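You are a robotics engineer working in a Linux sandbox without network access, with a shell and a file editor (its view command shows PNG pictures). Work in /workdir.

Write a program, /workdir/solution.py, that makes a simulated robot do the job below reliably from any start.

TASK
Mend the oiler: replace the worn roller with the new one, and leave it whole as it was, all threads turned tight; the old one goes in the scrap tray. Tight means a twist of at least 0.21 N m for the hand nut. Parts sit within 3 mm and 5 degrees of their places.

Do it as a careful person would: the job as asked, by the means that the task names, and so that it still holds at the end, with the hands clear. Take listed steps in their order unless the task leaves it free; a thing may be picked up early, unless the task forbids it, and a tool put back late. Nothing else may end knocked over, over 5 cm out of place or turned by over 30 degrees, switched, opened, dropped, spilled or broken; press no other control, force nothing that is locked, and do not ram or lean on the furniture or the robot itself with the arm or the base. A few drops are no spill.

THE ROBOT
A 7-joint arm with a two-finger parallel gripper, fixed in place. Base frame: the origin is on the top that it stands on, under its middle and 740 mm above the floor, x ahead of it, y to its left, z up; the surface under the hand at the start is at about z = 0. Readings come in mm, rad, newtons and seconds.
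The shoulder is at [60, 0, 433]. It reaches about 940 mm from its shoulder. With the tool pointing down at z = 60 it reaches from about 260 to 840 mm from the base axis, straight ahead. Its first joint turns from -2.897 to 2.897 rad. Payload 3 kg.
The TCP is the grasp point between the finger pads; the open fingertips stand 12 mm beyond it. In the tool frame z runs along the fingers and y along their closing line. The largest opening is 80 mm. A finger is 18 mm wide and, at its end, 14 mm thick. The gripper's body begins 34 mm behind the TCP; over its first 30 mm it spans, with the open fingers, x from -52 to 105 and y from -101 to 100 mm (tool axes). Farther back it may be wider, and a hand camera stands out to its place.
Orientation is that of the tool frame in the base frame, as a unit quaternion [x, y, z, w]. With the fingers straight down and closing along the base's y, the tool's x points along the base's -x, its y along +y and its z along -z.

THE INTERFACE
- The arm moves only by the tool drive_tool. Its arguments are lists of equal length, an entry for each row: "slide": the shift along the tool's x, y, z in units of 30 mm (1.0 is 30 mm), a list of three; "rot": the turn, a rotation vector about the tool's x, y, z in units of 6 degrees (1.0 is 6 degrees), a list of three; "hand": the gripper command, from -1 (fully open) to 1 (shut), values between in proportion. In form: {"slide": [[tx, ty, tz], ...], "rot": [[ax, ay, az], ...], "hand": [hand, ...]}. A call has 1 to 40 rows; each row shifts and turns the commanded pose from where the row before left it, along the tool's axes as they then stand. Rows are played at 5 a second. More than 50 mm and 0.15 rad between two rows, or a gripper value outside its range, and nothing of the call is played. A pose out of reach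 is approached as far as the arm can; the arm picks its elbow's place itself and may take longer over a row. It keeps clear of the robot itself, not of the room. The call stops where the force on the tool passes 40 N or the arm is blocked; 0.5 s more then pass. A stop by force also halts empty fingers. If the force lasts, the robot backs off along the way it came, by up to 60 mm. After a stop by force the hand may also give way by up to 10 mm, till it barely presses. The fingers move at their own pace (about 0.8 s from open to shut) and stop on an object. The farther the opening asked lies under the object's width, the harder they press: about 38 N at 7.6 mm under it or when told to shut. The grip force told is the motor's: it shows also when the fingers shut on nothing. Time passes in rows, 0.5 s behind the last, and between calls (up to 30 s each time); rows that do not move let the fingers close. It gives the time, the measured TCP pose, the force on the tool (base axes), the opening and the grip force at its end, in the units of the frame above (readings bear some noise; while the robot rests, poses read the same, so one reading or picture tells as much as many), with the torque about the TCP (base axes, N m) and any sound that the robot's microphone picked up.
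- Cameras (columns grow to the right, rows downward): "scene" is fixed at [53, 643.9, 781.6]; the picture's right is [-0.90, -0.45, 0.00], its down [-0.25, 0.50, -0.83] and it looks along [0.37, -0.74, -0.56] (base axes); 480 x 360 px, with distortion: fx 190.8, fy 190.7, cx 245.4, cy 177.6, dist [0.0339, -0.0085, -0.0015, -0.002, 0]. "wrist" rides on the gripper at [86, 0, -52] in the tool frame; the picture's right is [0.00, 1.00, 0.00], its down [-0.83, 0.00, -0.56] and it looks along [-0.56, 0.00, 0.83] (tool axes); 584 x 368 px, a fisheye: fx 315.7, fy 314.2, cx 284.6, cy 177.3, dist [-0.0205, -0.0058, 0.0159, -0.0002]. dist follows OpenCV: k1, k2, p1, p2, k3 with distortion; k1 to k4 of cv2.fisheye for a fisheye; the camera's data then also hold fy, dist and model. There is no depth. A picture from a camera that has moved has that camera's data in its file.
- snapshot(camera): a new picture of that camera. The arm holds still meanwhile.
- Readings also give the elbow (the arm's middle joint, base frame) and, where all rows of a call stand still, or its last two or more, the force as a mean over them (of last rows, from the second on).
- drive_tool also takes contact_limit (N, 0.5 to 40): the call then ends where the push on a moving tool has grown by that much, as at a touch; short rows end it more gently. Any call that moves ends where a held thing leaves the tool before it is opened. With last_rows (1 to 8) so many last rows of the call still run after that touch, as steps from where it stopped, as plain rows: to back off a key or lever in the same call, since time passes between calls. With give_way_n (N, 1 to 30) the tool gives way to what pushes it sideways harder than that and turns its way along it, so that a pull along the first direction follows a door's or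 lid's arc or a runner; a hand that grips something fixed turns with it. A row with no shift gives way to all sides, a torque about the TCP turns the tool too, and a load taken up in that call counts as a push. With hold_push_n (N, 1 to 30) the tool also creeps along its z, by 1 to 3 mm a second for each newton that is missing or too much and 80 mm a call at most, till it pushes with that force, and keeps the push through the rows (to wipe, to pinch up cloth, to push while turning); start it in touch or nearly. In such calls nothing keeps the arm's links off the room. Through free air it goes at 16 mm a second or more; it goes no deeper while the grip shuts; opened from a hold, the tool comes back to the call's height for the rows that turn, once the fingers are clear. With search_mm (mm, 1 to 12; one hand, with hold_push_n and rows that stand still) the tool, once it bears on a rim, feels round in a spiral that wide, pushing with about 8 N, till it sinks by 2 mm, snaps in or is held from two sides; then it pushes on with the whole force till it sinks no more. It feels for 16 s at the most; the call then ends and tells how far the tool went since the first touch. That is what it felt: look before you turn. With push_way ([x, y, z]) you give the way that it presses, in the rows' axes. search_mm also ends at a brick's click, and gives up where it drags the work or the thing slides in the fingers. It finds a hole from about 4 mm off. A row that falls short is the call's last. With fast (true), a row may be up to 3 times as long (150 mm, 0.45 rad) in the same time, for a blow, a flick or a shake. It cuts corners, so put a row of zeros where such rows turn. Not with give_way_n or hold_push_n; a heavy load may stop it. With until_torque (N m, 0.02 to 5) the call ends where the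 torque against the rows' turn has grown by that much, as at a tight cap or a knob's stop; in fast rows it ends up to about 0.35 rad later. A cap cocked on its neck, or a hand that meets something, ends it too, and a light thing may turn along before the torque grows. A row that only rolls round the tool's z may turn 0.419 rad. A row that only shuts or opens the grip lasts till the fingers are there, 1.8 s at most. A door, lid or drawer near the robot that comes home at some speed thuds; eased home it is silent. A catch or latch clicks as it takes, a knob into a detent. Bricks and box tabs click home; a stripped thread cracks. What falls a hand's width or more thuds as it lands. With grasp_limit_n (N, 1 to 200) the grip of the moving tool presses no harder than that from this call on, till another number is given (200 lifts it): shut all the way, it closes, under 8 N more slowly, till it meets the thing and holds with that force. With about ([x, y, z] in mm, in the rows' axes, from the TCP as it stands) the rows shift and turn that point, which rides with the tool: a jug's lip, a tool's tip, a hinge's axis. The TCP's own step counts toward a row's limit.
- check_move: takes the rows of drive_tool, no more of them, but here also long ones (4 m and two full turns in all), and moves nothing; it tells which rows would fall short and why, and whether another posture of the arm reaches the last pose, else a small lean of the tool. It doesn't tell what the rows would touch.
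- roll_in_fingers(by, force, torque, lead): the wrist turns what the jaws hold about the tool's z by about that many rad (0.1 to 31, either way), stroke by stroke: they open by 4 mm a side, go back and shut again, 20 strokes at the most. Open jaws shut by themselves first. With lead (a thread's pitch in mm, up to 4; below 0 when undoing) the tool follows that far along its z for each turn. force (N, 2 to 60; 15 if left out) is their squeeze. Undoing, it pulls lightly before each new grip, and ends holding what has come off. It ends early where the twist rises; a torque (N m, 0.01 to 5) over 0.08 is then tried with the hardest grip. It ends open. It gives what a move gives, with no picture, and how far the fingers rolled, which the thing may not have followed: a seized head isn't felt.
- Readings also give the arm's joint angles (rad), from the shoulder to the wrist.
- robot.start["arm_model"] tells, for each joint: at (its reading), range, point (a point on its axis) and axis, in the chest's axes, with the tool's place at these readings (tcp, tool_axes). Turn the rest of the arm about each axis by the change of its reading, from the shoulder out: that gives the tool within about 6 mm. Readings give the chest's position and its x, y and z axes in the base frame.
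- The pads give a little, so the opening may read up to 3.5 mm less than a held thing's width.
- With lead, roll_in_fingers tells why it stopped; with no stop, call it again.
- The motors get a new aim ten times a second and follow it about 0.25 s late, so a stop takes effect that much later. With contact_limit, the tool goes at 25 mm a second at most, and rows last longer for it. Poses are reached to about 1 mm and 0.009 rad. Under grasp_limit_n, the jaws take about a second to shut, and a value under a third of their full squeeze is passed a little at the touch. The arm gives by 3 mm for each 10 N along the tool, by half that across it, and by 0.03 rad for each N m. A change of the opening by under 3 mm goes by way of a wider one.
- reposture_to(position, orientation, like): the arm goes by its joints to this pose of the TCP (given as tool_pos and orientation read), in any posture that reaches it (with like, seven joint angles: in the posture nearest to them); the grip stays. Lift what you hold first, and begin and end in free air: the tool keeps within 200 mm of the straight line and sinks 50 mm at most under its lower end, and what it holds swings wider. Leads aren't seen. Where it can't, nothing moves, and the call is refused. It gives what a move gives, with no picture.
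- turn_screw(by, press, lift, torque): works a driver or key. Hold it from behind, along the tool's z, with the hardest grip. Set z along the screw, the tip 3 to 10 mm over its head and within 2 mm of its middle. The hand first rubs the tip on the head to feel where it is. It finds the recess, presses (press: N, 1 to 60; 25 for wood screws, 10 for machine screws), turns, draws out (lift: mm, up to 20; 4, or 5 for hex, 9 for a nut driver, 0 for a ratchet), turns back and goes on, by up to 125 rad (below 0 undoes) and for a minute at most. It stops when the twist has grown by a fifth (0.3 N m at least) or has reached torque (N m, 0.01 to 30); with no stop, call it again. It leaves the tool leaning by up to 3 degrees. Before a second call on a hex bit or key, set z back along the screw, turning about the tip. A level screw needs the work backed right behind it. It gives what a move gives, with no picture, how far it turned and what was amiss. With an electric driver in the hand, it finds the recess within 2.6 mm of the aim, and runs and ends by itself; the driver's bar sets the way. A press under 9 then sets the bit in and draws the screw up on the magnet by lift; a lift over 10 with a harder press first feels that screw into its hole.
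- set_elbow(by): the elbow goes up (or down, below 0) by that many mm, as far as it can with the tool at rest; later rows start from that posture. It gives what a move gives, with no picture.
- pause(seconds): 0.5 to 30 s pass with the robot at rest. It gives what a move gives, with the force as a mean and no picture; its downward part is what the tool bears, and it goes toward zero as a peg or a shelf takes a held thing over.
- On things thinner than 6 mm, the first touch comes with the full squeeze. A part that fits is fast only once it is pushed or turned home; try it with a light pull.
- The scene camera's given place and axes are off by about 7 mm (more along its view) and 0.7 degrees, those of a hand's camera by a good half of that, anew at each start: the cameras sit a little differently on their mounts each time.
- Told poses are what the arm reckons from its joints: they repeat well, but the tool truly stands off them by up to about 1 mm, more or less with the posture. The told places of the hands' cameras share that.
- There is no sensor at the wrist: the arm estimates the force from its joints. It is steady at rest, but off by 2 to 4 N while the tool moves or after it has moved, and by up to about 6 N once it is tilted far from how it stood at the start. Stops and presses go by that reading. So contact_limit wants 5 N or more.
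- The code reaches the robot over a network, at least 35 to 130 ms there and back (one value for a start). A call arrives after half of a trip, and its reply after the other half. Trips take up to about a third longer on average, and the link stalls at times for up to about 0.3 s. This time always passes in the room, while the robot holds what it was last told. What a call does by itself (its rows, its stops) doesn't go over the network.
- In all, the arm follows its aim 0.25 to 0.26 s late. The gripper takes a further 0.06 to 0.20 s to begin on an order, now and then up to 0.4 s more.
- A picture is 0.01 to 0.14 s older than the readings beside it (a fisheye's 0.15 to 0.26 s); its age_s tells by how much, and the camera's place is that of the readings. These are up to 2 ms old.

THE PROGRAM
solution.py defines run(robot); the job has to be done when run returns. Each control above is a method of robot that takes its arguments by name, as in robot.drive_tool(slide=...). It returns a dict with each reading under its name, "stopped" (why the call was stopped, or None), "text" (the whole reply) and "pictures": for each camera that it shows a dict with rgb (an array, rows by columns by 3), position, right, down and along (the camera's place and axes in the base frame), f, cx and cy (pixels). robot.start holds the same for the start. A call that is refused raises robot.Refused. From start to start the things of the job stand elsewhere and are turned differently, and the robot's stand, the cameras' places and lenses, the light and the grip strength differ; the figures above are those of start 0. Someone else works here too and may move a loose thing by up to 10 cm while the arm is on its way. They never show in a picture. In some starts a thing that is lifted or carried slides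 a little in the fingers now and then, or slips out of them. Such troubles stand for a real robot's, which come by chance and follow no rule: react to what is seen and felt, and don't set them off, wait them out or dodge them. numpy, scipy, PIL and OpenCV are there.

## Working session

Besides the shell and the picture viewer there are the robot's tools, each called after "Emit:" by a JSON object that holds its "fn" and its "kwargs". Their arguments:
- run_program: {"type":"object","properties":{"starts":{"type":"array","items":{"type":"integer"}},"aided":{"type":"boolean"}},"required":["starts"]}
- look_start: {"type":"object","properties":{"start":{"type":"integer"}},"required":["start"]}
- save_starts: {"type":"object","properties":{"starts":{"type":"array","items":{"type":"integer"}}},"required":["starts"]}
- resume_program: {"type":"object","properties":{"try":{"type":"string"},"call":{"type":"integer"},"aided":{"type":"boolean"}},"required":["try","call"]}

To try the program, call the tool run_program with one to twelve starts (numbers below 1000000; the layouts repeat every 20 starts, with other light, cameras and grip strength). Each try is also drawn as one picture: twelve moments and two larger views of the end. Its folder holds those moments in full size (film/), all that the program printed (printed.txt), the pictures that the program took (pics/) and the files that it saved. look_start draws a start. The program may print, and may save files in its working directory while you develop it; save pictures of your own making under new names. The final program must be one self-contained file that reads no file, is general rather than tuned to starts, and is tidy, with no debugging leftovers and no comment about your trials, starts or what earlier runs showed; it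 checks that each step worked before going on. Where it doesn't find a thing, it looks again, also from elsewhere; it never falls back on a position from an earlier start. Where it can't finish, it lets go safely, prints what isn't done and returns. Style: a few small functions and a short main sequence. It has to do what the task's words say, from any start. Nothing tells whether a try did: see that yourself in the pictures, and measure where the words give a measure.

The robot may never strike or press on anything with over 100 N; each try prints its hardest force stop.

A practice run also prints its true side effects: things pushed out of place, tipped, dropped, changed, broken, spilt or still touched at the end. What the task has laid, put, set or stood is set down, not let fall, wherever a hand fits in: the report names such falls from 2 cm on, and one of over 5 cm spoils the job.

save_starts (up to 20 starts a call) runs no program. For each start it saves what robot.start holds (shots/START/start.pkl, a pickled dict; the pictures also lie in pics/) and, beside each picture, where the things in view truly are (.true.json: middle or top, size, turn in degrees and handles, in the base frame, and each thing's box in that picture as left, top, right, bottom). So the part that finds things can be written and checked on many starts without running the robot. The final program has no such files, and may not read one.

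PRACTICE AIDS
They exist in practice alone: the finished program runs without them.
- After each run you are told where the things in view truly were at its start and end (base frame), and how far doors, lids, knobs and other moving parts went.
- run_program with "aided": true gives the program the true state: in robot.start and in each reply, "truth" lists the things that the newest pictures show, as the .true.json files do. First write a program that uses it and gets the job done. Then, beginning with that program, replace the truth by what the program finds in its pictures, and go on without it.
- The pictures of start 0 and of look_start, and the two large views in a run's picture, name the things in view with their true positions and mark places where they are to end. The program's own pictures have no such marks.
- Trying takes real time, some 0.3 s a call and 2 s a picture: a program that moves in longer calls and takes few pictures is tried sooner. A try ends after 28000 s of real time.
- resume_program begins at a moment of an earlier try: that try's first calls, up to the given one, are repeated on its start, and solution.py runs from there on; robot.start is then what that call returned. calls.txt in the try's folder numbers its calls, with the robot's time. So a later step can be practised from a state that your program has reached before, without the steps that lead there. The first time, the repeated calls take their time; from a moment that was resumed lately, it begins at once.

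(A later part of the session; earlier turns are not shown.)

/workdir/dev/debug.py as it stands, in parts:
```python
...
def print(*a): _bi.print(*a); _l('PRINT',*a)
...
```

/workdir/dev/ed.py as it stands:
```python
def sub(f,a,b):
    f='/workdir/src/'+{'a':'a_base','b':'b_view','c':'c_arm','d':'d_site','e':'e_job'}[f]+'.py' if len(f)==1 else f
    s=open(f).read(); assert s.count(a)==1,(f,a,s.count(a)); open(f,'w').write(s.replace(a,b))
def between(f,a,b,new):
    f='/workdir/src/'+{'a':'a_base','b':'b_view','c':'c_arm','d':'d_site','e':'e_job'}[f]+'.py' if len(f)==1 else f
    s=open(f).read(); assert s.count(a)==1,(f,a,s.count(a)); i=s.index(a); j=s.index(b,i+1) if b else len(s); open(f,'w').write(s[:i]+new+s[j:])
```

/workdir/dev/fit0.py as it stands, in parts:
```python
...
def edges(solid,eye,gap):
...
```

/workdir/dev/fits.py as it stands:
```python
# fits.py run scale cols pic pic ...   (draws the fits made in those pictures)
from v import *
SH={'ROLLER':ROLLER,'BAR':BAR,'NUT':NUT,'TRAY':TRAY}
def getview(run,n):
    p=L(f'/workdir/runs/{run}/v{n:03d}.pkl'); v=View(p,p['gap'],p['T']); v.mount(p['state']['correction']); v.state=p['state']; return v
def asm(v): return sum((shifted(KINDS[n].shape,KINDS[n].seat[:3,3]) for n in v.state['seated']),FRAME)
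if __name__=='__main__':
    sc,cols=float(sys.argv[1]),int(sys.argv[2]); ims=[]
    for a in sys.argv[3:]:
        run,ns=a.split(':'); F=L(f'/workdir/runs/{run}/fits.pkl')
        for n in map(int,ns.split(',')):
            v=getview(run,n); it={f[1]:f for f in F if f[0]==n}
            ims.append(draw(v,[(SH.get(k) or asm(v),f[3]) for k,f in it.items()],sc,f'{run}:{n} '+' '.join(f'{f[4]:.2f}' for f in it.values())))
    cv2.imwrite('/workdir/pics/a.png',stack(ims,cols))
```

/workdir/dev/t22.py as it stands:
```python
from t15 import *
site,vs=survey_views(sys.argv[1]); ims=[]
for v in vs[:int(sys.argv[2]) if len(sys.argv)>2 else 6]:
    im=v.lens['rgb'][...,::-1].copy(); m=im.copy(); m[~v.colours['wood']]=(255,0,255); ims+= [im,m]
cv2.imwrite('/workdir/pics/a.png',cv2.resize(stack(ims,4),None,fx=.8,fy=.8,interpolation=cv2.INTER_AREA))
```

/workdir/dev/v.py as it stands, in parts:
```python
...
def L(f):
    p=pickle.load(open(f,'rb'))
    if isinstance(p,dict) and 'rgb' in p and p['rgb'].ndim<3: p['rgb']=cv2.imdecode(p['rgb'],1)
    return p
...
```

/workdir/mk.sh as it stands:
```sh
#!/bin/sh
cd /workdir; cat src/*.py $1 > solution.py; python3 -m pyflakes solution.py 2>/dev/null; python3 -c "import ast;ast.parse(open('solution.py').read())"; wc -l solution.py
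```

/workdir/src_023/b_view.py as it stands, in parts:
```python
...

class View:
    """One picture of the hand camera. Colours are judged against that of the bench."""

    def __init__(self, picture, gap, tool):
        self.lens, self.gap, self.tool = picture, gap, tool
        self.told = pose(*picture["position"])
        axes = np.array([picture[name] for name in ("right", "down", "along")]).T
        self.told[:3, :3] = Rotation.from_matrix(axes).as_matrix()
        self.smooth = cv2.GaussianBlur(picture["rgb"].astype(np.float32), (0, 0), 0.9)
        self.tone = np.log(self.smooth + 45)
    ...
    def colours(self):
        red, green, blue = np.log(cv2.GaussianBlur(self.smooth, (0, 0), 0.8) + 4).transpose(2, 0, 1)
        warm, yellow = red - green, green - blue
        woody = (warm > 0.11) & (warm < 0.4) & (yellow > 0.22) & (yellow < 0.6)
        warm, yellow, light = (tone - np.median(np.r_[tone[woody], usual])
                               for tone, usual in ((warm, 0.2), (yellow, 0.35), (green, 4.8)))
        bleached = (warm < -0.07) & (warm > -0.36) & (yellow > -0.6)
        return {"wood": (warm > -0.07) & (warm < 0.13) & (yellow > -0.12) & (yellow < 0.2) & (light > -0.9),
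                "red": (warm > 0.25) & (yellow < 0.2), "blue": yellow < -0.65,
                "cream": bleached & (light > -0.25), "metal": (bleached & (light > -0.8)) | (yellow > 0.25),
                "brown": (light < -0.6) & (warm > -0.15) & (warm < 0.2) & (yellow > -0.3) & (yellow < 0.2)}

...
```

```bash
cd /workdir/dev && cat > t24.py <<'E'
from fits import *
from multiprocessing import Pool
def chroma(rgb):
    s=cv2.GaussianBlur(cv2.GaussianBlur(rgb.astype(np.float32),(0,0),.9),(0,0),.8); r,g,b=np.log(s+4).transpose(2,0,1); return r-g,g-b,g
def hist(w,y):
    return np.histogram2d(w.ravel(),y.ravel(),bins=(50,55),range=((-.05,.45),(.15,.7)))[0]
def mode(h,k):
    h=cv2.GaussianBlur(h,(0,0),1.5)*np.exp(k*np.arange(50)*.01)[:,None]
    i,j=np.unravel_index(h.argmax(),h.shape); return -.05+i*.01+.005,.15+j*.01+.005
def one(d):
    Hs=[]
    for f in sorted(glob.glob(d+'/v*.pkl')):
        w,y,l=chroma(L(f)['rgb']); Hs.append(hist(w[::2,::2],y[::2,::2]))
    return d,np.array(Hs,np.float32)
if __name__=='__main__':
  cv2.setNumThreads(0)
  with Pool(2) as p: R=p.map(one,sorted(glob.glob('/workdir/runs/02[13]_*')+glob.glob('/workdir/runs/01[456]_*')))
  pickle.dump(R,open('hists.pkl','wb'))
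  for d,Hs in R:
    if not len(Hs): continue
    ref=np.array(mode(Hs.sum(0),0)); s=''
    for k in (0,12):
        M=np.array([mode(h,k) for h in Hs]); C=np.array([mode(h,k) for h in Hs.cumsum(0)])
        s+=f" | k{k} pic {np.where(abs(M-ref).max(1)>.045)[0].tolist()} cum {np.where(abs(C-ref).max(1)>.035)[0].tolist()}"
    print(d[14:],len(Hs),ref,s)
E
time python3 t24.py
```

```text
014_start0 49 [0.22 0.33]  | k0 pic [] cum [] | k12 pic [] cum []
014_start1 97 [0.22 0.4 ]  | k0 pic [] cum [] | k12 pic [] cum []
014_start11 98 [0.24 0.41]  | k0 pic [] cum [] | k12 pic [] cum []
014_start13 101 [0.22 0.33]  | k0 pic [] cum [] | k12 pic [] cum []
014_start14 97 [0.21 0.35]  | k0 pic [] cum [] | k12 pic [] cum []
014_start19 100 [0.26 0.44]  | k0 pic [] cum [] | k12 pic [] cum []
014_start3 96 [0.16 0.32]  | k0 pic [] cum [] | k12 pic [] cum []
014_start4 91 [0.2  0.38]  | k0 pic [] cum [] | k12 pic [] cum []
014_start5 98 [0.17 0.35]  | k0 pic [] cum [] | k12 pic [] cum []
014_start7 58 [0.16 0.33]  | k0 pic [] cum [] | k12 pic [] cum []
014_start8 104 [0.17 0.33]  | k0 pic [] cum [] | k12 pic [] cum []
014_start9 99 [0.17 0.33]  | k0 pic [] cum [] | k12 pic [] cum []
015_start0 56 [0.22 0.33]  | k0 pic [] cum [] | k12 pic [] cum []
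015_start1 32 [0.21 0.39]  | k0 pic [] cum [] | k12 pic [] cum []
015_start11 67 [0.24 0.42]  | k0 pic [] cum [] | k12 pic [] cum []
015_start13 39 [0.22 0.33]  | k0 pic [] cum [] | k12 pic [] cum []
015_start14 27 [0.2  0.35]  | k0 pic [] cum [] | k12 pic [] cum []
015_start19 59 [0.26 0.44]  | k0 pic [] cum [] | k12 pic [] cum []
015_start3 45 [0.17 0.33]  | k0 pic [] cum [] | k12 pic [] cum []
015_start4 54 [0.2  0.38]  | k0 pic [40] cum [] | k12 pic [] cum []
015_start5 37 [0.17 0.35]  | k0 pic [] cum [] | k12 pic [] cum []
015_start7 93 [0.16 0.33]  | k0 pic [] cum [] | k12 pic [] cum []
015_start8 45 [0.18 0.34]  | k0 pic [] cum [] | k12 pic [] cum []
015_start9 51 [0.17 0.33]  | k0 pic [] cum [] | k12 pic [] cum []
016_start0 71 [0.22 0.33]  | k0 pic [] cum [] | k12 pic [] cum []
016_start10 30 [0.2  0.32]  | k0 pic [20, 25, 26, 27, 28] cum [] | k12 pic [] cum []
016_start11 53 [0.24 0.42]  | k0 pic [] cum [] | k12 pic [] cum []
016_start12 61 [0.24 0.36]  | k0 pic [] cum [] | k12 pic [] cum []
016_start15 60 [0.21 0.34]  | k0 pic [] cum [] | k12 pic [] cum []
016_start16 76 [0.27 0.4 ]  | k0 pic [0, 1, 3, 4] cum [0, 1, 3, 4, 5, 6, 7] | k12 pic [] cum []
016_start17 67 [0.27 0.39]  | k0 pic [] cum [] | k12 pic [] cum []
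016_start18 31 [0.2  0.28]  | k0 pic [3, 4] cum [] | k12 pic [] cum []
016_start19 55 [0.26 0.44]  | k0 pic [] cum [] | k12 pic [] cum []
016_start2 53 [0.24 0.39]  | k0 pic [20, 21] cum [] | k12 pic [] cum []
016_start6 58 [0.21 0.34]  | k0 pic [] cum [] | k12 pic [] cum []
016_start7 50 [0.16 0.33]  | k0 pic [] cum [] | k12 pic [] cum []
021_start20 68 [0.18 0.33]  | k0 pic [] cum [] | k12 pic [] cum []
021_start21 81 [0.16 0.3 ]  | k0 pic [1, 3, 4] cum [4, 5] | k12 pic [] cum []
021_start23 55 [0.21 0.39]  | k0 pic [] cum [] | k12 pic [] cum []
021_start24 69 [0.24 0.4 ]  | k0 pic [] cum [] | k12 pic [] cum []
021_start25 49 [0.2  0.38]  | k0 pic [] cum [] | k12 pic [] cum []
021_start27 53 [0.21 0.35]  | k0 pic [] cum [] | k12 pic [] cum []
021_start28 67 [0.17 0.32]  | k0 pic [] cum [] | k12 pic [] cum []
021_start29 54 [0.12 0.28]  | k0 pic [] cum [] | k12 pic [] cum []
021_start30 58 [0.17 0.3 ]  | k0 pic [] cum [] | k12 pic [] cum []
021_start33 76 [0.18 0.32]  | k0 pic [] cum [] | k12 pic [] cum []
021_start37 74 [0.18 0.32]  | k0 pic [] cum [] | k12 pic [] cum []
021_start38 49 [0.22 0.39]  | k0 pic [] cum [] | k12 pic [] cum []
023_start42 59 [0.18 0.38]  | k0 pic [] cum [] | k12 pic [] cum []
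023_start45 48 [0.27 0.42]  | k0 pic [] cum [] | k12 pic [] cum []
023_start46 48 [0.21 0.38]  | k0 pic [] cum [] | k12 pic [] cum []
023_start47 16 [0.09 0.29]  | k0 pic [] cum [] | k12 pic [] cum []
023_start48 63 [0.2 0.3]  | k0 pic [] cum [] | k12 pic [] cum []
023_start49 51 [0.18 0.38]  | k0 pic [0] cum [0] | k12 pic [] cum []
023_start51 55 [0.18 0.33]  | k0 pic [] cum [] | k12 pic [] cum []
023_start52 53 [0.24 0.4 ]  | k0 pic [] cum [] | k12 pic [] cum []
023_start54 55 [0.21 0.32]  | k0 pic [] cum [] | k12 pic [] cum []
023_start55 278 [0.23 0.36]  | k0 pic [] cum [] | k12 pic [] cum []
023_start56 70 [0.21 0.33]  | k0 pic [0, 1, 3, 4] cum [0, 1, 3, 4, 5] | k12 pic [] cum []
023_start57 80 [0.23 0.36]  | k0 pic [0, 62] cum [0] | k12 pic [] cum []
real	0m31.848s
user	0m54.339s
sys	0m2.067s
```

```bash
cd /workdir/dev && python3 - <<'E'
from ed import *
between('b','''        woody = (warm > 0.11)''','''        bleached =''','''        usual_warm, usual_yellow = bench_hue(warm, yellow)
        warm, yellow = warm - usual_warm, yellow - usual_yellow
        light = green - np.median(np.r_[green[np.hypot(warm, yellow) < 0.07], 4.8])
''')
sub('b','''class View:
''','''def bench_hue(warm, yellow):
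    """The bench's colour: the commonest of the wooden hues, with the warmer ones counting for more."""
    counts, *edges = np.histogram2d(warm.ravel(), yellow.ravel(), (45, 55), ((-0.05, 0.4), (0.1, 0.65)))
    counts = cv2.GaussianBlur(counts, (0, 0), 1.5) * np.exp(12 * np.minimum(edges[0][1:, None], 0.28))
    return [ticks[k:k + 2].mean() for ticks, k in zip(edges, np.unravel_index(counts.argmax(), counts.shape))]


class View:
''')
E
cd .. && ./mk.sh dev/debug.py && cat dev/fits.py | head -40; cat dev/rel2.py
```

```text
1325 solution.py
# fits.py run scale cols pic pic ...   (draws the fits made in those pictures)
from v import *
SH={'ROLLER':ROLLER,'BAR':BAR,'NUT':NUT,'TRAY':TRAY}
def getview(run,n):
    p=L(f'/workdir/runs/{run}/v{n:03d}.pkl'); v=View(p,p['gap'],p['T']); v.mount(p['state']['correction']); v.state=p['state']; return v
def asm(v): return sum((shifted(KINDS[n].shape,KINDS[n].seat[:3,3]) for n in v.state['seated']),FRAME)
if __name__=='__main__':
    sc,cols=float(sys.argv[1]),int(sys.argv[2]); ims=[]
    for a in sys.argv[3:]:
        run,ns=a.split(':'); F=L(f'/workdir/runs/{run}/fits.pkl')
        for n in map(int,ns.split(',')):
            v=getview(run,n); it={f[1]:f for f in F if f[0]==n}
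            ims.append(draw(v,[(SH.get(k) or asm(v),f[3]) for k,f in it.items()],sc,f'{run}:{n} '+' '.join(f'{f[4]:.2f}' for f in it.values())))
    cv2.imwrite('/workdir/pics/a.png',stack(ims,cols))
from fits import *
class S(Site):
    def __init__(s): s.relief=np.full((CELLS,CELLS),LEVELS[0],np.float32); s.votes=np.zeros((CELLS,CELLS)); s.barred=[]
def show(site,run,h):
    im=cv2.applyColorMap(np.uint8(np.clip(h,0,290)/290*255),cv2.COLORMAP_JET).transpose(1,0,2)[::-1].copy()
    im=cv2.resize(im,None,fx=2,fy=2,interpolation=cv2.INTER_NEAREST); org=site.oiler[:2,3]-CELL*CELLS/2
    def px(p): return int((p[0]-org[0])/CELL*2),int(CELLS*2-(p[1]-org[1])/CELL*2)
    for f in sorted(glob.glob(f'/workdir/runs/{run}/v*.pkl'))[:9]:
        for t in L(f)['truth'] or []:
            if t.get('centre') and t.get('size'):
                T=pose(*t['centre'],t.get('yaw') or 0); s=np.array(t['size'])/2
                P=apply(T,np.array([[-1,-1,0],[1,-1,0],[1,1,0],[-1,1,0]])*s)
                cv2.polylines(im,[np.array([px(p) for p in P])],True,(255,255,255),1)
    cv2.putText(im,run,(5,20),0,.6,(255,255,255),2)
    return im
def survey_views(run):
    log=open(f'/workdir/runs/{run}/log.txt').read(); pre=log[:log.index('== calibrate')]; import re
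    ns=[int(x) for x in re.findall(r'PIC (\d+)',pre)]; first=int(re.findall(r'PIC (\d+)',pre[:pre.rindex('locate oiler')])[-1])+1
    st=getview(run,ns[-1]+1).state; site=S(); site.oiler,site.seated,site.loose=st['oiler'],["worn roller", "pressure roller", "oil bar", "first nut", "second nut"],{k:T for k,T in st['loose'].items()}
    vs=[getview(run,n) for n in ns if n>=first]
    for v in vs: v.mount(st['correction'])
    return site,vs
if __name__=='__main__':
    ims=[]
    for run in sys.argv[1:]:
        site,vs=survey_views(run); t=time.time(); site.carve(vs); print(time.time()-t)
        ims.append(show(site,run,site.heights(0)))
        if run=='015_start0':
            vs=[getview(run,n) for n in range(19,26)]; site.seated,site.loose=vs[0].state['seated'],vs[0].state['loose']; site.carve(vs)
            ims.append(show(site,run,site.heights(0)))
    cv2.imwrite('/workdir/pics/a.png',stack(ims,4))
```

```bash
cd /workdir/dev && cat v.py | head -20; cat > t25.py <<'E'
from fits import *
from multiprocessing import Pool
def chroma(rgb):
    s=cv2.GaussianBlur(cv2.GaussianBlur(rgb.astype(np.float32),(0,0),.9),(0,0),.8); r,g,b=np.log(s+4).transpose(2,0,1); return r-g,g-b,g
def one(d):
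    ims=[L(f)['rgb'] for f in sorted(glob.glob(d+'/v*.pkl'))[:80]]; s=d[14:]
    ref=np.median([bench_hue(*chroma(im)[:2]) for im in ims],0)
    for tw,ty in ((None,None),(.04,.24),(.32,.5),(.04,.5),(.32,.24)):
        g=np.ones(3) if tw is None else np.exp([tw-ref[0],0,ref[1]-ty]); g/=g.max()
        M=np.array([bench_hue(*[c[::2,::2] for c in chroma(im*g)[:2]]) for im in ims]); m=np.median(M,0)
        s+=f' {m} {np.where(abs(M-m).max(1)>.04)[0].tolist()}'
    return s
if __name__=='__main__':
  cv2.setNumThreads(0)
  with Pool(2) as p: print(*p.map(one,sorted(glob.glob('/workdir/runs/02[13]_*')+glob.glob('/workdir/runs/016_*'))),sep='\n')
E
time python3 t25.py; python3 t22.py 023_start47 8
```

```text
import sys,pickle,glob,time
for f in('a_base','b_view','c_arm','d_site','e_job'): exec(open(f'/workdir/src/{f}.py').read())
np.set_printoptions(suppress=True,precision=2,linewidth=200)
def L(f):
    p=pickle.load(open(f,'rb'))
    if isinstance(p,dict) and 'rgb' in p and p['rgb'].ndim<3: p['rgb']=cv2.imdecode(p['rgb'],1)
    return p
def stack(ims,cols):
    H=max(i.shape[0] for i in ims);W=max(i.shape[1] for i in ims)
    ims=[np.pad(i,((0,H-i.shape[0]),(0,W-i.shape[1]),(0,0))) for i in ims]
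    while len(ims)%cols: ims.append(np.zeros_like(ims[0]))
    return np.vstack([np.hstack(ims[i:i+cols]) for i in range(0,len(ims),cols)])
def draw(v,items,sc=2,text='',edges=False):
    im=(255*(v.lens['rgb'][...,::-1]/255.)**.75).astype(np.uint8)
    if edges: im[v.edge_distance.min(2)==0]=(0,255,0)
    im[v.blind&(np.indices(v.blind.shape).sum(0)%6==0)]=(255,255,0)
    im=cv2.resize(im,None,fx=sc,fy=sc,interpolation=cv2.INTER_CUBIC)
    for shape,T in items:
        C=inv(v.camera)@T; P,_=outline(shape,C)
        for x,y in (v.pixels(apply(C,P))+.5)*sc-.5:
016_start0 [0.22 0.33] [] [0.04 0.24] [] [0.32 0.48] [] [0.04 0.49] [] [0.32 0.24] []
016_start10 [0.2  0.31] [] [0.04 0.24] [25] [0.32 0.48] [] [0.04 0.49] [25] [0.32 0.24] []
016_start11 [0.24 0.42] [] [0.04 0.24] [] [0.32 0.48] [] [0.04 0.49] [] [0.32 0.24] []
016_start12 [0.24 0.36] [] [0.04 0.24] [] [0.32 0.48] [] [0.06 0.49] [] [0.32 0.24] []
016_start15 [0.22 0.34] [] [0.04 0.24] [] [0.31 0.49] [] [0.04 0.49] [] [0.31 0.24] []
016_start16 [0.27 0.4 ] [] [0.06 0.24] [] [0.32 0.48] [] [0.06 0.48] [] [0.32 0.24] []
016_start17 [0.27 0.39] [] [0.04 0.24] [] [0.32 0.49] [] [0.06 0.49] [] [0.32 0.24] []
016_start18 [0.2  0.29] [] [0.04 0.24] [] [0.32 0.47] [] [0.04 0.48] [] [0.32 0.24] []
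016_start19 [0.26 0.45] [] [0.06 0.24] [] [0.32 0.48] [] [0.06 0.49] [] [0.32 0.24] []
016_start2 [0.24 0.4 ] [] [0.04 0.24] [] [0.32 0.48] [] [0.04 0.48] [] [0.32 0.24] []
016_start6 [0.21 0.34] [] [0.04 0.24] [] [0.32 0.49] [] [0.04 0.49] [] [0.32 0.24] []
016_start7 [0.16 0.33] [] [0.04 0.24] [] [0.31 0.48] [] [0.04 0.49] [] [0.31 0.24] []
021_start20 [0.18 0.33] [] [0.04 0.24] [] [0.32 0.48] [] [0.04 0.48] [] [0.32 0.24] []
021_start21 [0.15 0.31] [] [0.04 0.24] [] [0.31 0.48] [] [0.04 0.48] [] [0.31 0.24] []
021_start23 [0.22 0.4 ] [] [0.04 0.24] [] [0.31 0.48] [] [0.04 0.49] [] [0.31 0.24] []
021_start24 [0.24 0.4 ] [] [0.06 0.24] [] [0.32 0.49] [] [0.06 0.49] [] [0.32 0.24] []
021_start25 [0.2  0.38] [] [0.04 0.24] [] [0.32 0.49] [] [0.04 0.49] [] [0.32 0.24] []
021_start27 [0.22 0.35] [] [0.04 0.24] [] [0.31 0.48] [] [0.04 0.49] [] [0.32 0.24] []
021_start28 [0.18 0.33] [] [0.04 0.24] [] [0.31 0.48] [] [0.04 0.48] [] [0.31 0.24] []
021_start29 [0.14 0.29] [] [0.03 0.24] [] [0.31 0.47] [] [0.03 0.48] [] [0.31 0.24] []
021_start30 [0.17 0.3 ] [] [0.04 0.24] [] [0.32 0.48] [] [0.04 0.48] [] [0.32 0.24] []
021_start33 [0.2  0.32] [] [0.04 0.24] [] [0.31 0.48] [] [0.04 0.49] [] [0.31 0.24] []
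021_start37 [0.18 0.32] [] [0.04 0.24] [] [0.32 0.49] [] [0.04 0.49] [] [0.32 0.24] []
021_start38 [0.22 0.39] [] [0.04 0.24] [] [0.32 0.49] [] [0.04 0.49] [] [0.32 0.24] []
023_start42 [0.18 0.38] [] [0.04 0.24] [] [0.32 0.48] [] [0.04 0.49] [] [0.32 0.24] []
023_start45 [0.28 0.42] [] [0.04 0.25] [] [0.32 0.49] [] [0.04 0.49] [] [0.31 0.24] []
023_start46 [0.22 0.38] [] [0.04 0.26] [] [0.31 0.48] [] [0.04 0.49] [] [0.31 0.24] []
023_start47 [0.1  0.29] [] [0.03 0.24] [] [0.31 0.47] [] [0.03 0.48] [] [0.31 0.24] []
023_start48 [0.2  0.31] [] [0.04 0.24] [] [0.32 0.48] [] [0.04 0.49] [] [0.32 0.24] []
023_start49 [0.2  0.38] [] [0.04 0.24] [] [0.31 0.48] [] [0.04 0.49] [] [0.31 0.24] []
023_start51 [0.2  0.33] [] [0.04 0.24] [] [0.31 0.48] [] [0.04 0.48] [] [0.31 0.24] []
023_start52 [0.24 0.41] [] [0.06 0.24] [] [0.32 0.48] [] [0.06 0.49] [] [0.32 0.24] []
023_start54 [0.21 0.32] [] [0.04 0.24] [] [0.32 0.48] [] [0.04 0.48] [] [0.32 0.24] []
023_start55 [0.24 0.38] [] [0.04 0.24] [] [0.31 0.48] [] [0.04 0.48] [] [0.31 0.24] []
023_start56 [0.21 0.33] [] [0.06 0.24] [] [0.32 0.48] [] [0.06 0.48] [] [0.32 0.24] []
023_start57 [0.24 0.36] [] [0.04 0.24] [] [0.32 0.49] [] [0.04 0.49] [] [0.32 0.24] []
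real	1m39.215s
user	2m20.431s
sys	0m43.745s
```

View /workdir/pics/a.png

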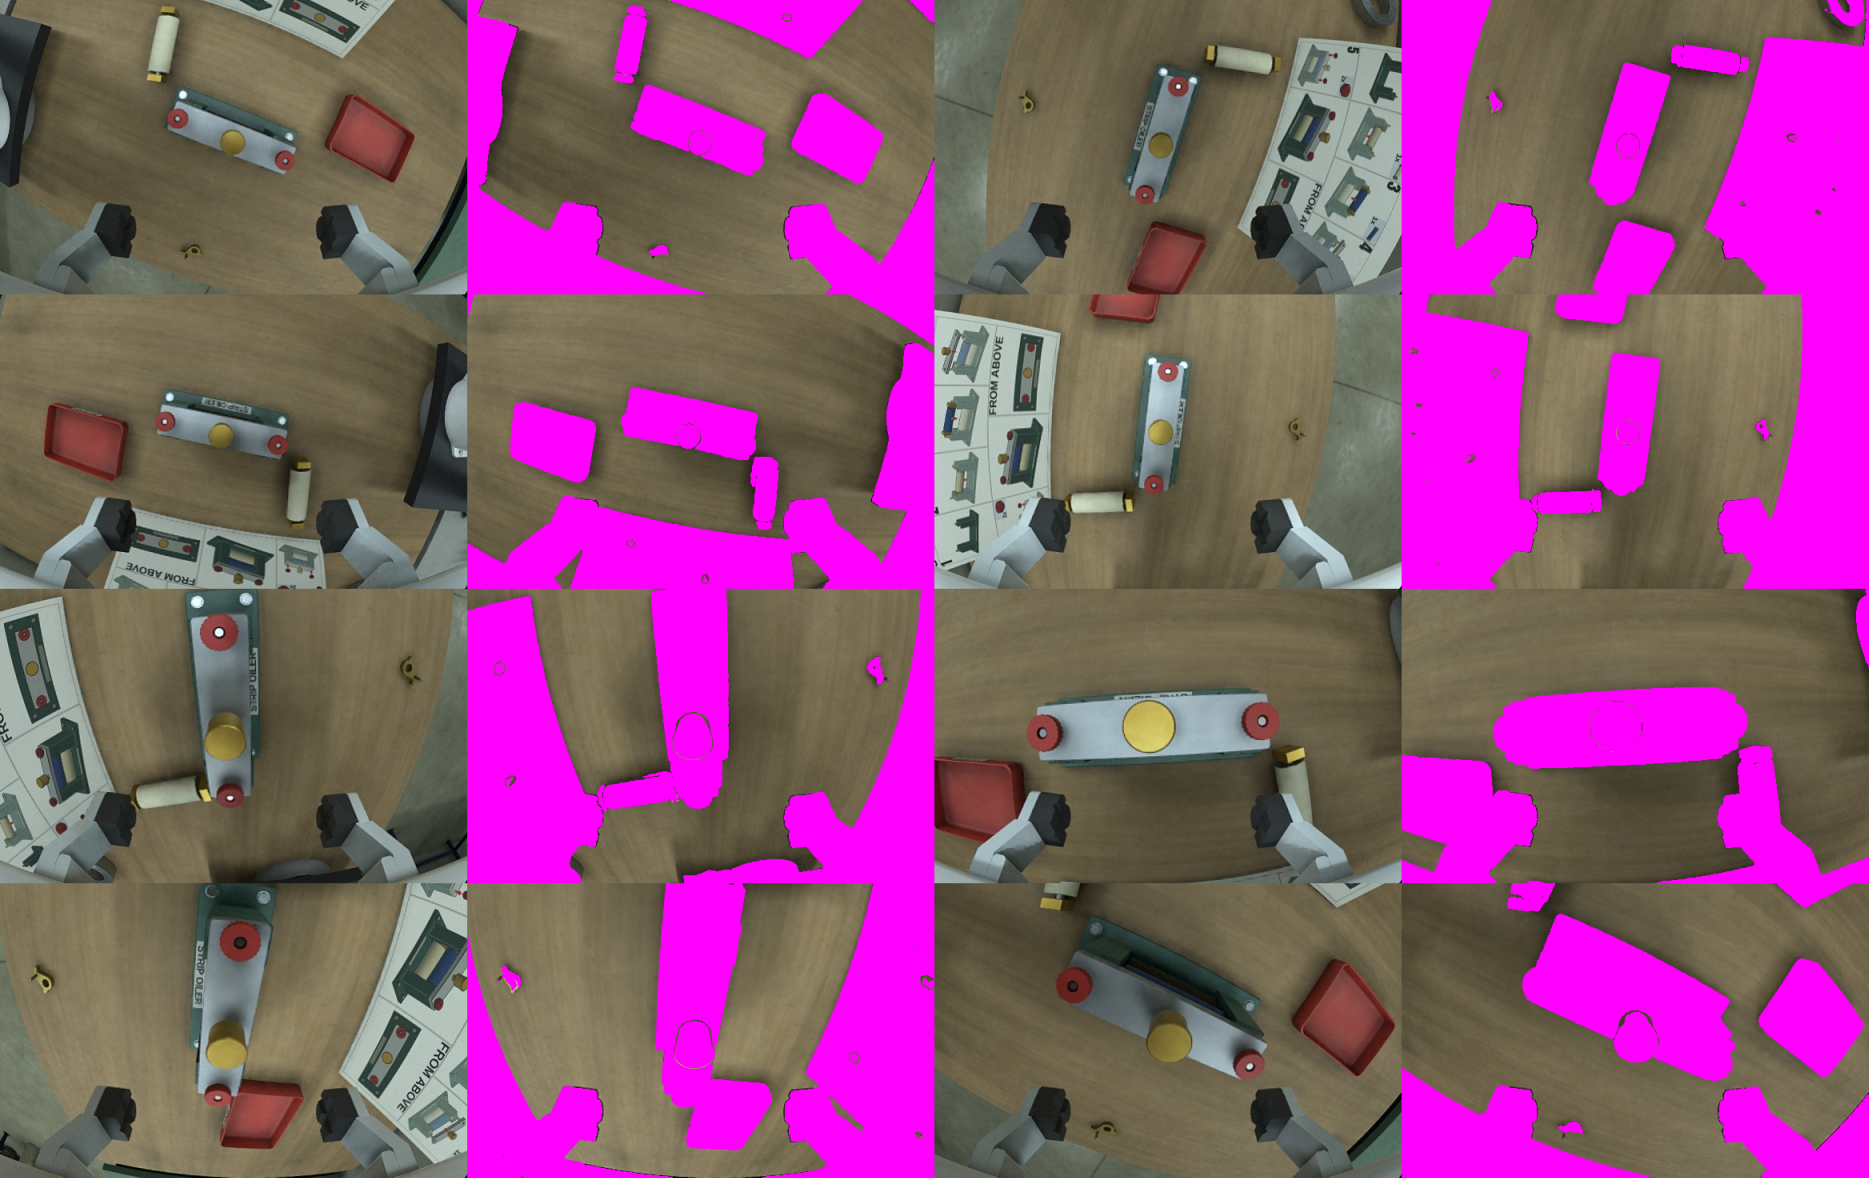

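```bash
cd /workdir && cat dev/ctx.sh dev/blk.sh; for r in 023_start55 023_start51 023_start57; do echo "##### $r"; cat runs/$r/printed.txt | cut -c1-150 | uniq -c; grep -n -i "force" runs/$r/log.txt | cut -c1-260; done; grep -h VERIFY runs/023_*/log.txt
```

```text
#!/bin/sh
# ctx.sh run pattern occurrence before after width
grep -v "check:" /workdir/runs/$1/log.txt | sed 's/stopped in row \([0-9]*\): the force on the tool changed by.*q37/CONTACT@\1 q37/; s/  */ /g; s/; the commanded.*q37/ q37/' > /tmp/l.txt
n=$(grep -n -F "$2" /tmp/l.txt | sed -n "${3:-1}p" | cut -d: -f1); sed -n "$((n-${4:-10})),$((n+${5:-10}))p" /tmp/l.txt | cut -c1-${6:-200}
#!/bin/sh
# blk.sh run pattern occurrence lines width
awk -v n="$2" -v k="${3:-1}" -v m="${4:-40}" 'index($0,n)>0{c++} c>=k&&p<m{print;p++}' /workdir/runs/$1/log.txt | grep -v "check:\|PIC" | sed 's/stopped in row \([0-9]*\): the force on the tool changed by.*q37/CONTACT@\1 q37/; s/  */ /g; s/q37 [^ ]* [^ ]*//' | cut -c1-${5:-190}
##### 023_start55
      5 The new roller: no grip was found that suits.
      2 The new roller: it slipped out of the fingers.
      1 The new roller: no grip was found that suits.
      1 Stopped: the new roller could not be dealt with. Not done: fit new roller, fit pressure roller, fit oil bar, screw_on second nut, screw_on first nut
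      1 END real 3576 cpu 332
188: 301.3 #168 drive n12 8 [385.7, 94.9, 26.8] F [-0.2, 2.1, -2.2] Tz 0.05 gap 39.7 44.8 stopped in row 12: the force on the tool changed by as much as was asked; the commanded po  q37 -0.365 -0.761  
208: 331.8 #184 drive n12 8 [297.8, 194.6, 26.6] F [0.9, -0.1, -5.5] Tz 0.0 gap 39.7 45.2 stopped in row 12: the force on the tool changed by as much as was asked; the commanded po  q37 -0.424 -0.318  
284: 445.4 #247 drive n12 8 [489.4, 376.0, 27.2] F [0.2, -0.4, -2.4] Tz -0.03 gap 39.5 45.3 stopped in row 12: the force on the tool changed by as much as was asked; the commanded po  q37 -0.363 -1.379  
311: 481.5 #270 drive n12 8 [411.1, 334.3, 27.1] F [2.4, 0.3, -2.4] Tz -0.04 gap 39.5 45.3 stopped in row 12: the force on the tool changed by as much as was asked; the commanded po  q37 -0.276 -1.51  
483: 716.5 #428 drive n12 8 [410.1, 335.4, 26.7] F [0.8, -1.2, -4.4] Tz -0.17 gap 39.7 44.5 stopped in row 12: the force on the tool changed by as much as was asked; the commanded po  q37 -0.424 -0.976  
510: 754.1 #453 drive n12 8 [409.5, 336.0, 27.0] F [1.7, -1.2, -2.4] Tz -0.13 gap 39.7 45.4 stopped in row 12: the force on the tool changed by as much as was asked; the commanded po  q37 -0.389 -1.019  
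537: 791.9 #478 drive n12 8 [409.6, 336.5, 26.2] F [-0.2, -0.4, -1.1] Tz 0.18 gap 39.7 44.4 stopped in row 12: the force on the tool changed by as much as was asked; the commanded po  q37 -0.419 -0.97  
564: 829.7 #503 drive n12 8 [410.0, 335.1, 27.1] F [0.2, -0.2, 0.2] Tz -0.05 gap 39.7 44.7 stopped in row 12: the force on the tool changed by as much as was asked; the commanded po  q37 -0.422 -0.956  
591: 866.9 #528 drive n12 8 [409.3, 335.9, 26.6] F [1.7, -0.1, -4.5] Tz 0.11 gap 39.7 45.0 stopped in row 12: the force on the tool changed by as much as was asked; the commanded po  q37 -0.407 -0.979  
618: 905.1 #553 drive n12 8 [409.6, 336.5, 27.2] F [1.5, 0.4, -3.1] Tz -0.18 gap 39.7 44.3 stopped in row 12: the force on the tool changed by as much as was asked; the commanded po  q37 -0.365 -0.986  
655: 959.0 #586 drive n12 8 [409.7, 335.7, 26.8] F [0.5, -0.8, -1.4] Tz -0.3 gap 39.7 44.6 stopped in row 12: the force on the tool changed by as much as was asked; the commanded po  q37 -0.412 -0.948  
709:1034.5 #636 drive n12 8 [410.2, 335.7, 26.7] F [1.2, 0.9, -3.8] Tz -0.22 gap 39.7 44.8 stopped in row 12: the force on the tool changed by as much as was asked; the commanded po  q37 -0.393 -0.939  
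763:1110.0 #686 drive n12 8 [410.2, 336.3, 26.9] F [1.6, 0.5, -3.9] Tz -0.06 gap 39.7 44.9 stopped in row 12: the force on the tool changed by as much as was asked; the commanded po  q37 -0.393 -0.941  
854:1235.6 #769 drive n12 8 [409.2, 336.2, 26.8] F [0.8, 0.8, -2.9] Tz -0.06 gap 39.7 45.1 stopped in row 12: the force on the tool changed by as much as was asked; the commanded po  q37 -0.4 -0.96  
881:1271.9 #794 drive n12 8 [409.9, 337.7, 26.8] F [2.1, 0.9, -3.5] Tz -0.18 gap 39.7 45.0 stopped in row 12: the force on the tool changed by as much as was asked; the commanded po  q37 -0.379 -0.948  
908:1308.2 #819 drive n12 8 [409.3, 334.8, 27.1] F [1.8, -0.3, -1.6] Tz -0.01 gap 39.7 45.9 stopped in row 12: the force on the tool changed by as much as was asked; the commanded po  q37 -0.354 -0.963  
935:1344.5 #844 drive n12 8 [410.1, 336.1, 28.1] F [1.5, -0.7, -3.9] Tz -0.17 gap 39.7 45.1 stopped in row 12: the force on the tool changed by as much as was asked; the commanded po  q37 -0.38 -0.904  
962:1382.5 #869 drive n12 8 [409.5, 336.2, 26.3] F [1.4, 0.2, -2.8] Tz -0.13 gap 39.7 44.7 stopped in row 12: the force on the tool changed by as much as was asked; the commanded po  q37 -0.367 -0.895  
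989:1419.7 #894 drive n12 8 [410.0, 336.0, 26.8] F [1.6, -0.3, -3.9] Tz 0.05 gap 39.7 45.1 stopped in row 12: the force on the tool changed by as much as was asked; the commanded po  q37 -0.353 -0.883  
1016:1457.3 #919 drive n12 8 [409.5, 336.3, 26.6] F [1.2, -0.7, -1.7] Tz -0.17 gap 39.7 44.9 stopped in row 12: the force on the tool changed by as much as was asked; the commanded po  q37 -0.342 -0.876  
1053:1510.7 #952 drive n12 8 [410.1, 336.0, 26.7] F [2.6, 0.7, -2.9] Tz -0.03 gap 39.7 44.5 stopped in row 12: the force on the tool changed by as much as was asked; the commanded po  q37 -0.361 -0.881  
1080:1549.4 #977 drive n12 8 [410.0, 336.1, 27.5] F [2.4, 1.2, -4.0] Tz -0.16 gap 39.7 44.9 stopped in row 12: the force on the tool changed by as much as was asked; the commanded po  q37 -0.33 -0.918  
1161:1665.8 #1052 drive n12 8 [409.9, 335.4, 26.8] F [1.7, 0.5, -4.4] Tz -0.07 gap 39.7 44.9 stopped in row 12: the force on the tool changed by as much as was asked; the commanded po  q37 -0.339 -0.852  
1188:1703.4 #1077 drive n12 8 [409.9, 335.3, 26.1] F [1.0, 0.4, -2.6] Tz -0.03 gap 39.7 44.8 stopped in row 12: the force on the tool changed by as much as was asked; the commanded po  q37 -0.344 -0.846  
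1215:1740.7 #1102 drive n12 8 [409.4, 335.8, 27.2] F [0.8, 0.2, -3.7] Tz -0.25 gap 39.7 44.5 stopped in row 12: the force on the tool passed its limit at 40 N (the readings are from a  q37 -0.346 -0.846  
1252:1790.8 #1135 drive n12 8 [409.9, 336.2, 26.8] F [0.9, 0.3, -3.4] Tz -0.14 gap 39.7 45.2 stopped in row 12: the force on the tool changed by as much as was asked; the commanded po  q37 -0.335 -0.836  
1279:1829.8 #1160 drive n12 8 [409.4, 335.1, 26.0] F [1.5, 0.6, -4.1] Tz -0.18 gap 39.7 45.0 stopped in row 12: the force on the tool changed by as much as was asked; the commanded po  q37 -0.325 -0.845  
1306:1867.5 #1185 drive n12 8 [409.6, 337.0, 26.8] F [2.5, 0.0, -3.3] Tz -0.1 gap 39.7 44.8 stopped in row 12: the force on the tool changed by as much as was asked; the commanded po  q37 -0.284 -0.838  
1333:1906.2 #1210 drive n13 8 [409.7, 335.6, 26.6] F [1.4, -0.9, -3.9] Tz -0.08 gap 39.7 44.9 stopped in row 13: the force on the tool changed by as much as was asked; the commanded po  q37 -0.29 -0.813 [ 1.1  0.8 -0.3  2.2  0.2  0.4 -0.8] 
1360:1943.7 #1235 drive n12 8 [410.0, 336.3, 26.7] F [2.0, 0.0, -4.3] Tz -0.09 gap 39.7 45.1 stopped in row 12: the force on the tool changed by as much as was asked; the commanded po  q37 -0.302 -0.764  
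1408:2010.8 #1279 drive n12 8 [430.8, 339.2, 55.2] F [1.7, 1.6, 5.8] Tz -0.23 gap 0.0 34.9 stopped in row 6: the force on the tool passed its limit at 40 N (the readings are from af  q37 -0.284 -0.78  
1438:2050.8 #1303 drive n12 8 [409.3, 336.4, 27.1] F [2.0, 0.0, -3.7] Tz -0.21 gap 39.7 44.4 stopped in row 12: the force on the tool changed by as much as was asked; the commanded po  q37 -0.22 -0.806  
1465:2089.6 #1328 drive n12 8 [409.6, 336.1, 26.8] F [1.7, -0.9, -3.9] Tz -0.29 gap 39.7 45.1 stopped in row 12: the force on the tool changed by as much as was asked; the commanded po  q37 -0.239 -0.695  
1492:2126.8 #1353 drive n12 8 [409.9, 335.6, 26.8] F [1.3, -0.3, -3.8] Tz -0.29 gap 39.7 44.4 stopped in row 12: the force on the tool changed by as much as was asked; the commanded po  q37 -0.241 -0.667  
1519:2166.0 #1378 drive n12 8 [410.2, 335.2, 27.2] F [1.1, -0.2, -3.1] Tz -0.06 gap 39.7 45.0 stopped in row 12: the force on the tool changed by as much as was asked; the commanded po  q37 -0.213 -0.709  
1546:2204.0 #1403 drive n12 8 [409.3, 335.9, 27.1] F [1.8, -0.1, -2.3] Tz -0.17 gap 39.7 44.8 stopped in row 12: the force on the tool changed by as much as was asked; the commanded po  q37 -0.213 -0.667  
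##### 023_start51
      1 The oiler is mended.
      1 END real 1727 cpu 42
163: 269.5 #150 drive n12 8 [569.4, 223.3, 16.0] F [-2.3, 1.4, 1.6] Tz -0.05 gap 26.6 37.7 stopped in row 12: the force on the tool changed by as much as was asked; the commanded po  q37 -0.028 -0.421  
183: 295.1 #166 drive n12 8 [371.2, 223.3, 35.5] F [-3.8, 1.7, -2.1] Tz 0.06 gap 29.7 37.7 stopped in row 12: the force on the tool changed by as much as was asked; the commanded po  q37 -0.023 -0.061  
223: 353.9 #197 drive n12 8 [229.7, -242.1, 31.8] F [-2.5, 1.0, -0.6] Tz 0.03 gap 39.5 37.4 stopped in row 12: the force on the tool changed by as much as was asked; the commanded po  q37 -0.775 -0.4  
249: 387.3 #216 drive n13 5 [360.9, 13.9, 125.6] F [-0.5, 4.6, -1.7] Tz 0.06 gap 39.5 37.8 stopped in row 10: the force on the tool changed by as much as was asked; the commanded po  q37 -0.541 -0.447 [ 0.7  0.3 -0.5  2.8 -0.2  0.4 -0.4] 
256: 395.3 #220 drive n19 10 [362.6, 15.6, 41.9] F [-2.4, 1.8, -1.8] Tz 0.07 gap 39.5 37.9 stopped in row 19: the force on the tool changed by as much as was asked; the commanded po  q37 -0.347 -0.466 [ 0.6  0.6 -0.3  2.6 -0.1  0.3 -0.5] 
290: 431.1 #242 drive n13 5 [357.6, 9.8, 126.2] F [-0.7, 2.5, -2.9] Tz -0.14 gap 39.5 36.8 stopped in row 7: the force on the tool changed by as much as was asked; the commanded pos  q37 -0.456 -0.717 [ 0.6  0.2 -0.5  2.9  0.1  0.2 -0.7] 
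316: 447.4 #252 drive n14 5 [356.9, 10.6, 126.3] F [1.5, 1.8, -2.5] Tz -0.22 gap 39.5 37.6 stopped in row 10: the force on the tool changed by as much as was asked; the commanded po  q37 -0.464 -0.714 [ 0.6  0.2 -0.5  2.9  0.1  0.1 -0.7] 
332: 456.1 #256 drive n11 10 [358.6, 11.8, 85.3] F [-2.6, 2.1, 1.1] Tz -0.09 gap 39.5 38.1 stopped in row 11: the force on the tool changed by as much as was asked; the commanded po  q37 -0.342 -0.695  
372: 497.5 #281 drive n7 10 [385.7, 39.0, 137.8] F [-2.3, 1.0, -1.5] Tz -0.03 gap 29.7 37.8 stopped in row 7: the force on the tool changed by as much as was asked; the commanded pos  q37 0.098 -0.18  
407: 532.8 #304 drive n6 8 [442.0, 95.5, 138.2] F [-0.7, 2.5, 2.1] Tz 0.0 gap 26.2 38.2 stopped in row 6: the force on the tool changed by as much as was asked; the commanded pos  q37 0.124 -0.363  
524: 712.0 #399 drive n7 8 [329.4, -17.1, 138.0] F [-0.6, 1.1, 0.3] Tz 0.12 gap 26.9 38.2 stopped in row 7: the force on the tool changed by as much as was asked; the commanded pos  q37 -1.134 -1.93  
613: 948.8 #479 roll_ n0 8 25 1.25 0.38 [330.0, -17.4, 130.7] F [-0.6, -0.4, 1.0] Tz -0.17 gap 26.9 20.5 the force on the tool passed its limit at 40 N (the readings are from after the stop); the  q37 1.967 -1.293 [-1.5 -0.8  2.   2.9  1.7  0.7 -1.3] ['fingers
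##### 023_start57
      1 The second nut: the arm was stopped on its way.
      2 The second nut: it no longer lies right in the fingers.
      1 The oiler is mended.
      1 END real 1752 cpu 79
86: 137.7 #80 drive n12 8 [612.8, -54.3, 15.9] F [-0.2, 1.0, 1.6] Tz -0.07 gap 27.0 44.4 stopped in row 12: the force on the tool changed by as much as was asked; the commanded po  q37 -0.695 -0.857  
256: 397.0 #232 drive n12 8 [809.9, 1.9, 27.6] F [0.0, -1.0, -2.0] Tz 0.05 gap 39.2 44.0 stopped in row 12: the force on the tool changed by as much as was asked; the commanded po  q37 0.136 0.981  
287: 443.4 #257 drive n13 5 [413.8, 144.2, 126.9] F [3.6, 0.7, -3.3] Tz 0.11 gap 39.7 43.1 stopped in row 9: the force on the tool changed by as much as was asked; the commanded pos  q37 0.19 0.272 [0.1 0.4 0.2 2.5 0.1 0.6 0.3] 
294: 451.5 #261 drive n19 10 [415.8, 144.8, 43.3] F [0.2, 0.2, -1.5] Tz -0.03 gap 39.7 44.0 stopped in row 19: the force on the tool changed by as much as was asked; the commanded po  q37 0.159 0.251 [0.2 0.7 0.2 2.4 0.1 0.6 0.3] 
328: 489.3 #283 drive n13 5 [442.6, 144.2, 129.4] F [2.3, -1.5, -2.3] Tz -0.01 gap 39.7 43.9 stopped in row 10: the force on the tool changed by as much as was asked; the commanded po  q37 0.079 0.37 [ 0.3  0.3  0.1  2.6 -0.   0.2  0.4] 
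461: 618.0 #358 drive n12 8 [711.0, 34.6, 17.5] F [1.1, 0.4, 1.9] Tz 0.01 gap 26.5 44.2 stopped in row 12: the force on the tool changed by as much as was asked; the commanded po  q37 -0.188 0.625  
509: 672.1 #385 drive n12 8 [710.3, 39.6, 15.3] F [0.9, -1.8, 0.9] Tz 0.05 gap 26.5 44.0 stopped in row 12: the force on the tool changed by as much as was asked; the commanded po  q37 -1.004 -2.419  
539: 710.5 #409 drive n6 8 [529.8, 144.7, 138.2] F [1.4, 0.8, 2.8] Tz 0.09 gap 26.5 43.9 stopped in row 6: the force on the tool changed by as much as was asked; the commanded pos  q37 -1.183 -0.565  
656: 889.6 #504 drive n6 8 [369.8, 144.6, 138.1] F [1.1, 1.0, 1.0] Tz 0.04 gap 26.7 44.0 stopped in row 6: the force on the tool changed by as much as was asked; the commanded pos  q37 -1.021 -0.506  
   VERIFY [(121.0, 110.0)] [(121.0, 109.0)] 0.04 -0.12 0.03
   VERIFY [(121.0, -83.0)] [(121.0, -84.0)] 0.09 0.19 -0.03
   VERIFY [(121.0, -50.0)] [(121.0, -51.0)] 0.39 0.06 0.05
   VERIFY [(121.0, -139.0)] [(121.0, -140.0)] 0.24 0.32 0.15
   VERIFY [(121.0, -162.0)] [(121.0, -163.0)] 0.25 0.05 0.07
   VERIFY [(121.0, 16.0)] [(121.0, 15.0)] 0.16 0.4 0.18
   VERIFY [(121.0, 28.0)] [(121.0, 27.0)] 0.07 0.47 0.09
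   VERIFY [(121.0, -84.0)] [(121.0, -85.0)] 0.27 0.37 0.06
   VERIFY [(121.0, -113.0)] [(121.0, -114.0)] -0.17 -0.2 -0.07
   VERIFY [(121.0, -158.0)] [(121.0, -159.0)] -0.23 -0.26 -0.09
   VERIFY [(121.0, 142.0)] [(121.0, 141.0)] 0.03 0.18 -0.04
   VERIFY [(121.0, -170.0)] [(121.0, -171.0)] -0.06 0.14 -0.06
   VERIFY [(121.0, -90.0)] [(121.0, -92.0)] -0.04 -0.03 0.11
   VERIFY [(121.0, 108.0)] [(121.0, 107.0)] -0.08 -0.17 0.01
   VERIFY [(121.0, 51.0)] [(121.0, 51.0)] 0.11 0.2 0.18
   VERIFY [(121.0, -42.0)] [(121.0, -43.0)] 0.24 0.47 0.13
   VERIFY [(121.0, -103.0)] [(121.0, -103.0)] 0.07 -0.18 0.02
   VERIFY [(121.0, -43.0)] [(121.0, -44.0)] 0.32 0.23 0.01
   VERIFY [(121.0, -173.0)] [(121.0, -174.0)] -0.16 0.03 -0.1
   VERIFY [(121.0, -46.0)] [(121.0, -47.0)] 0.15 0.06 -0.05
```

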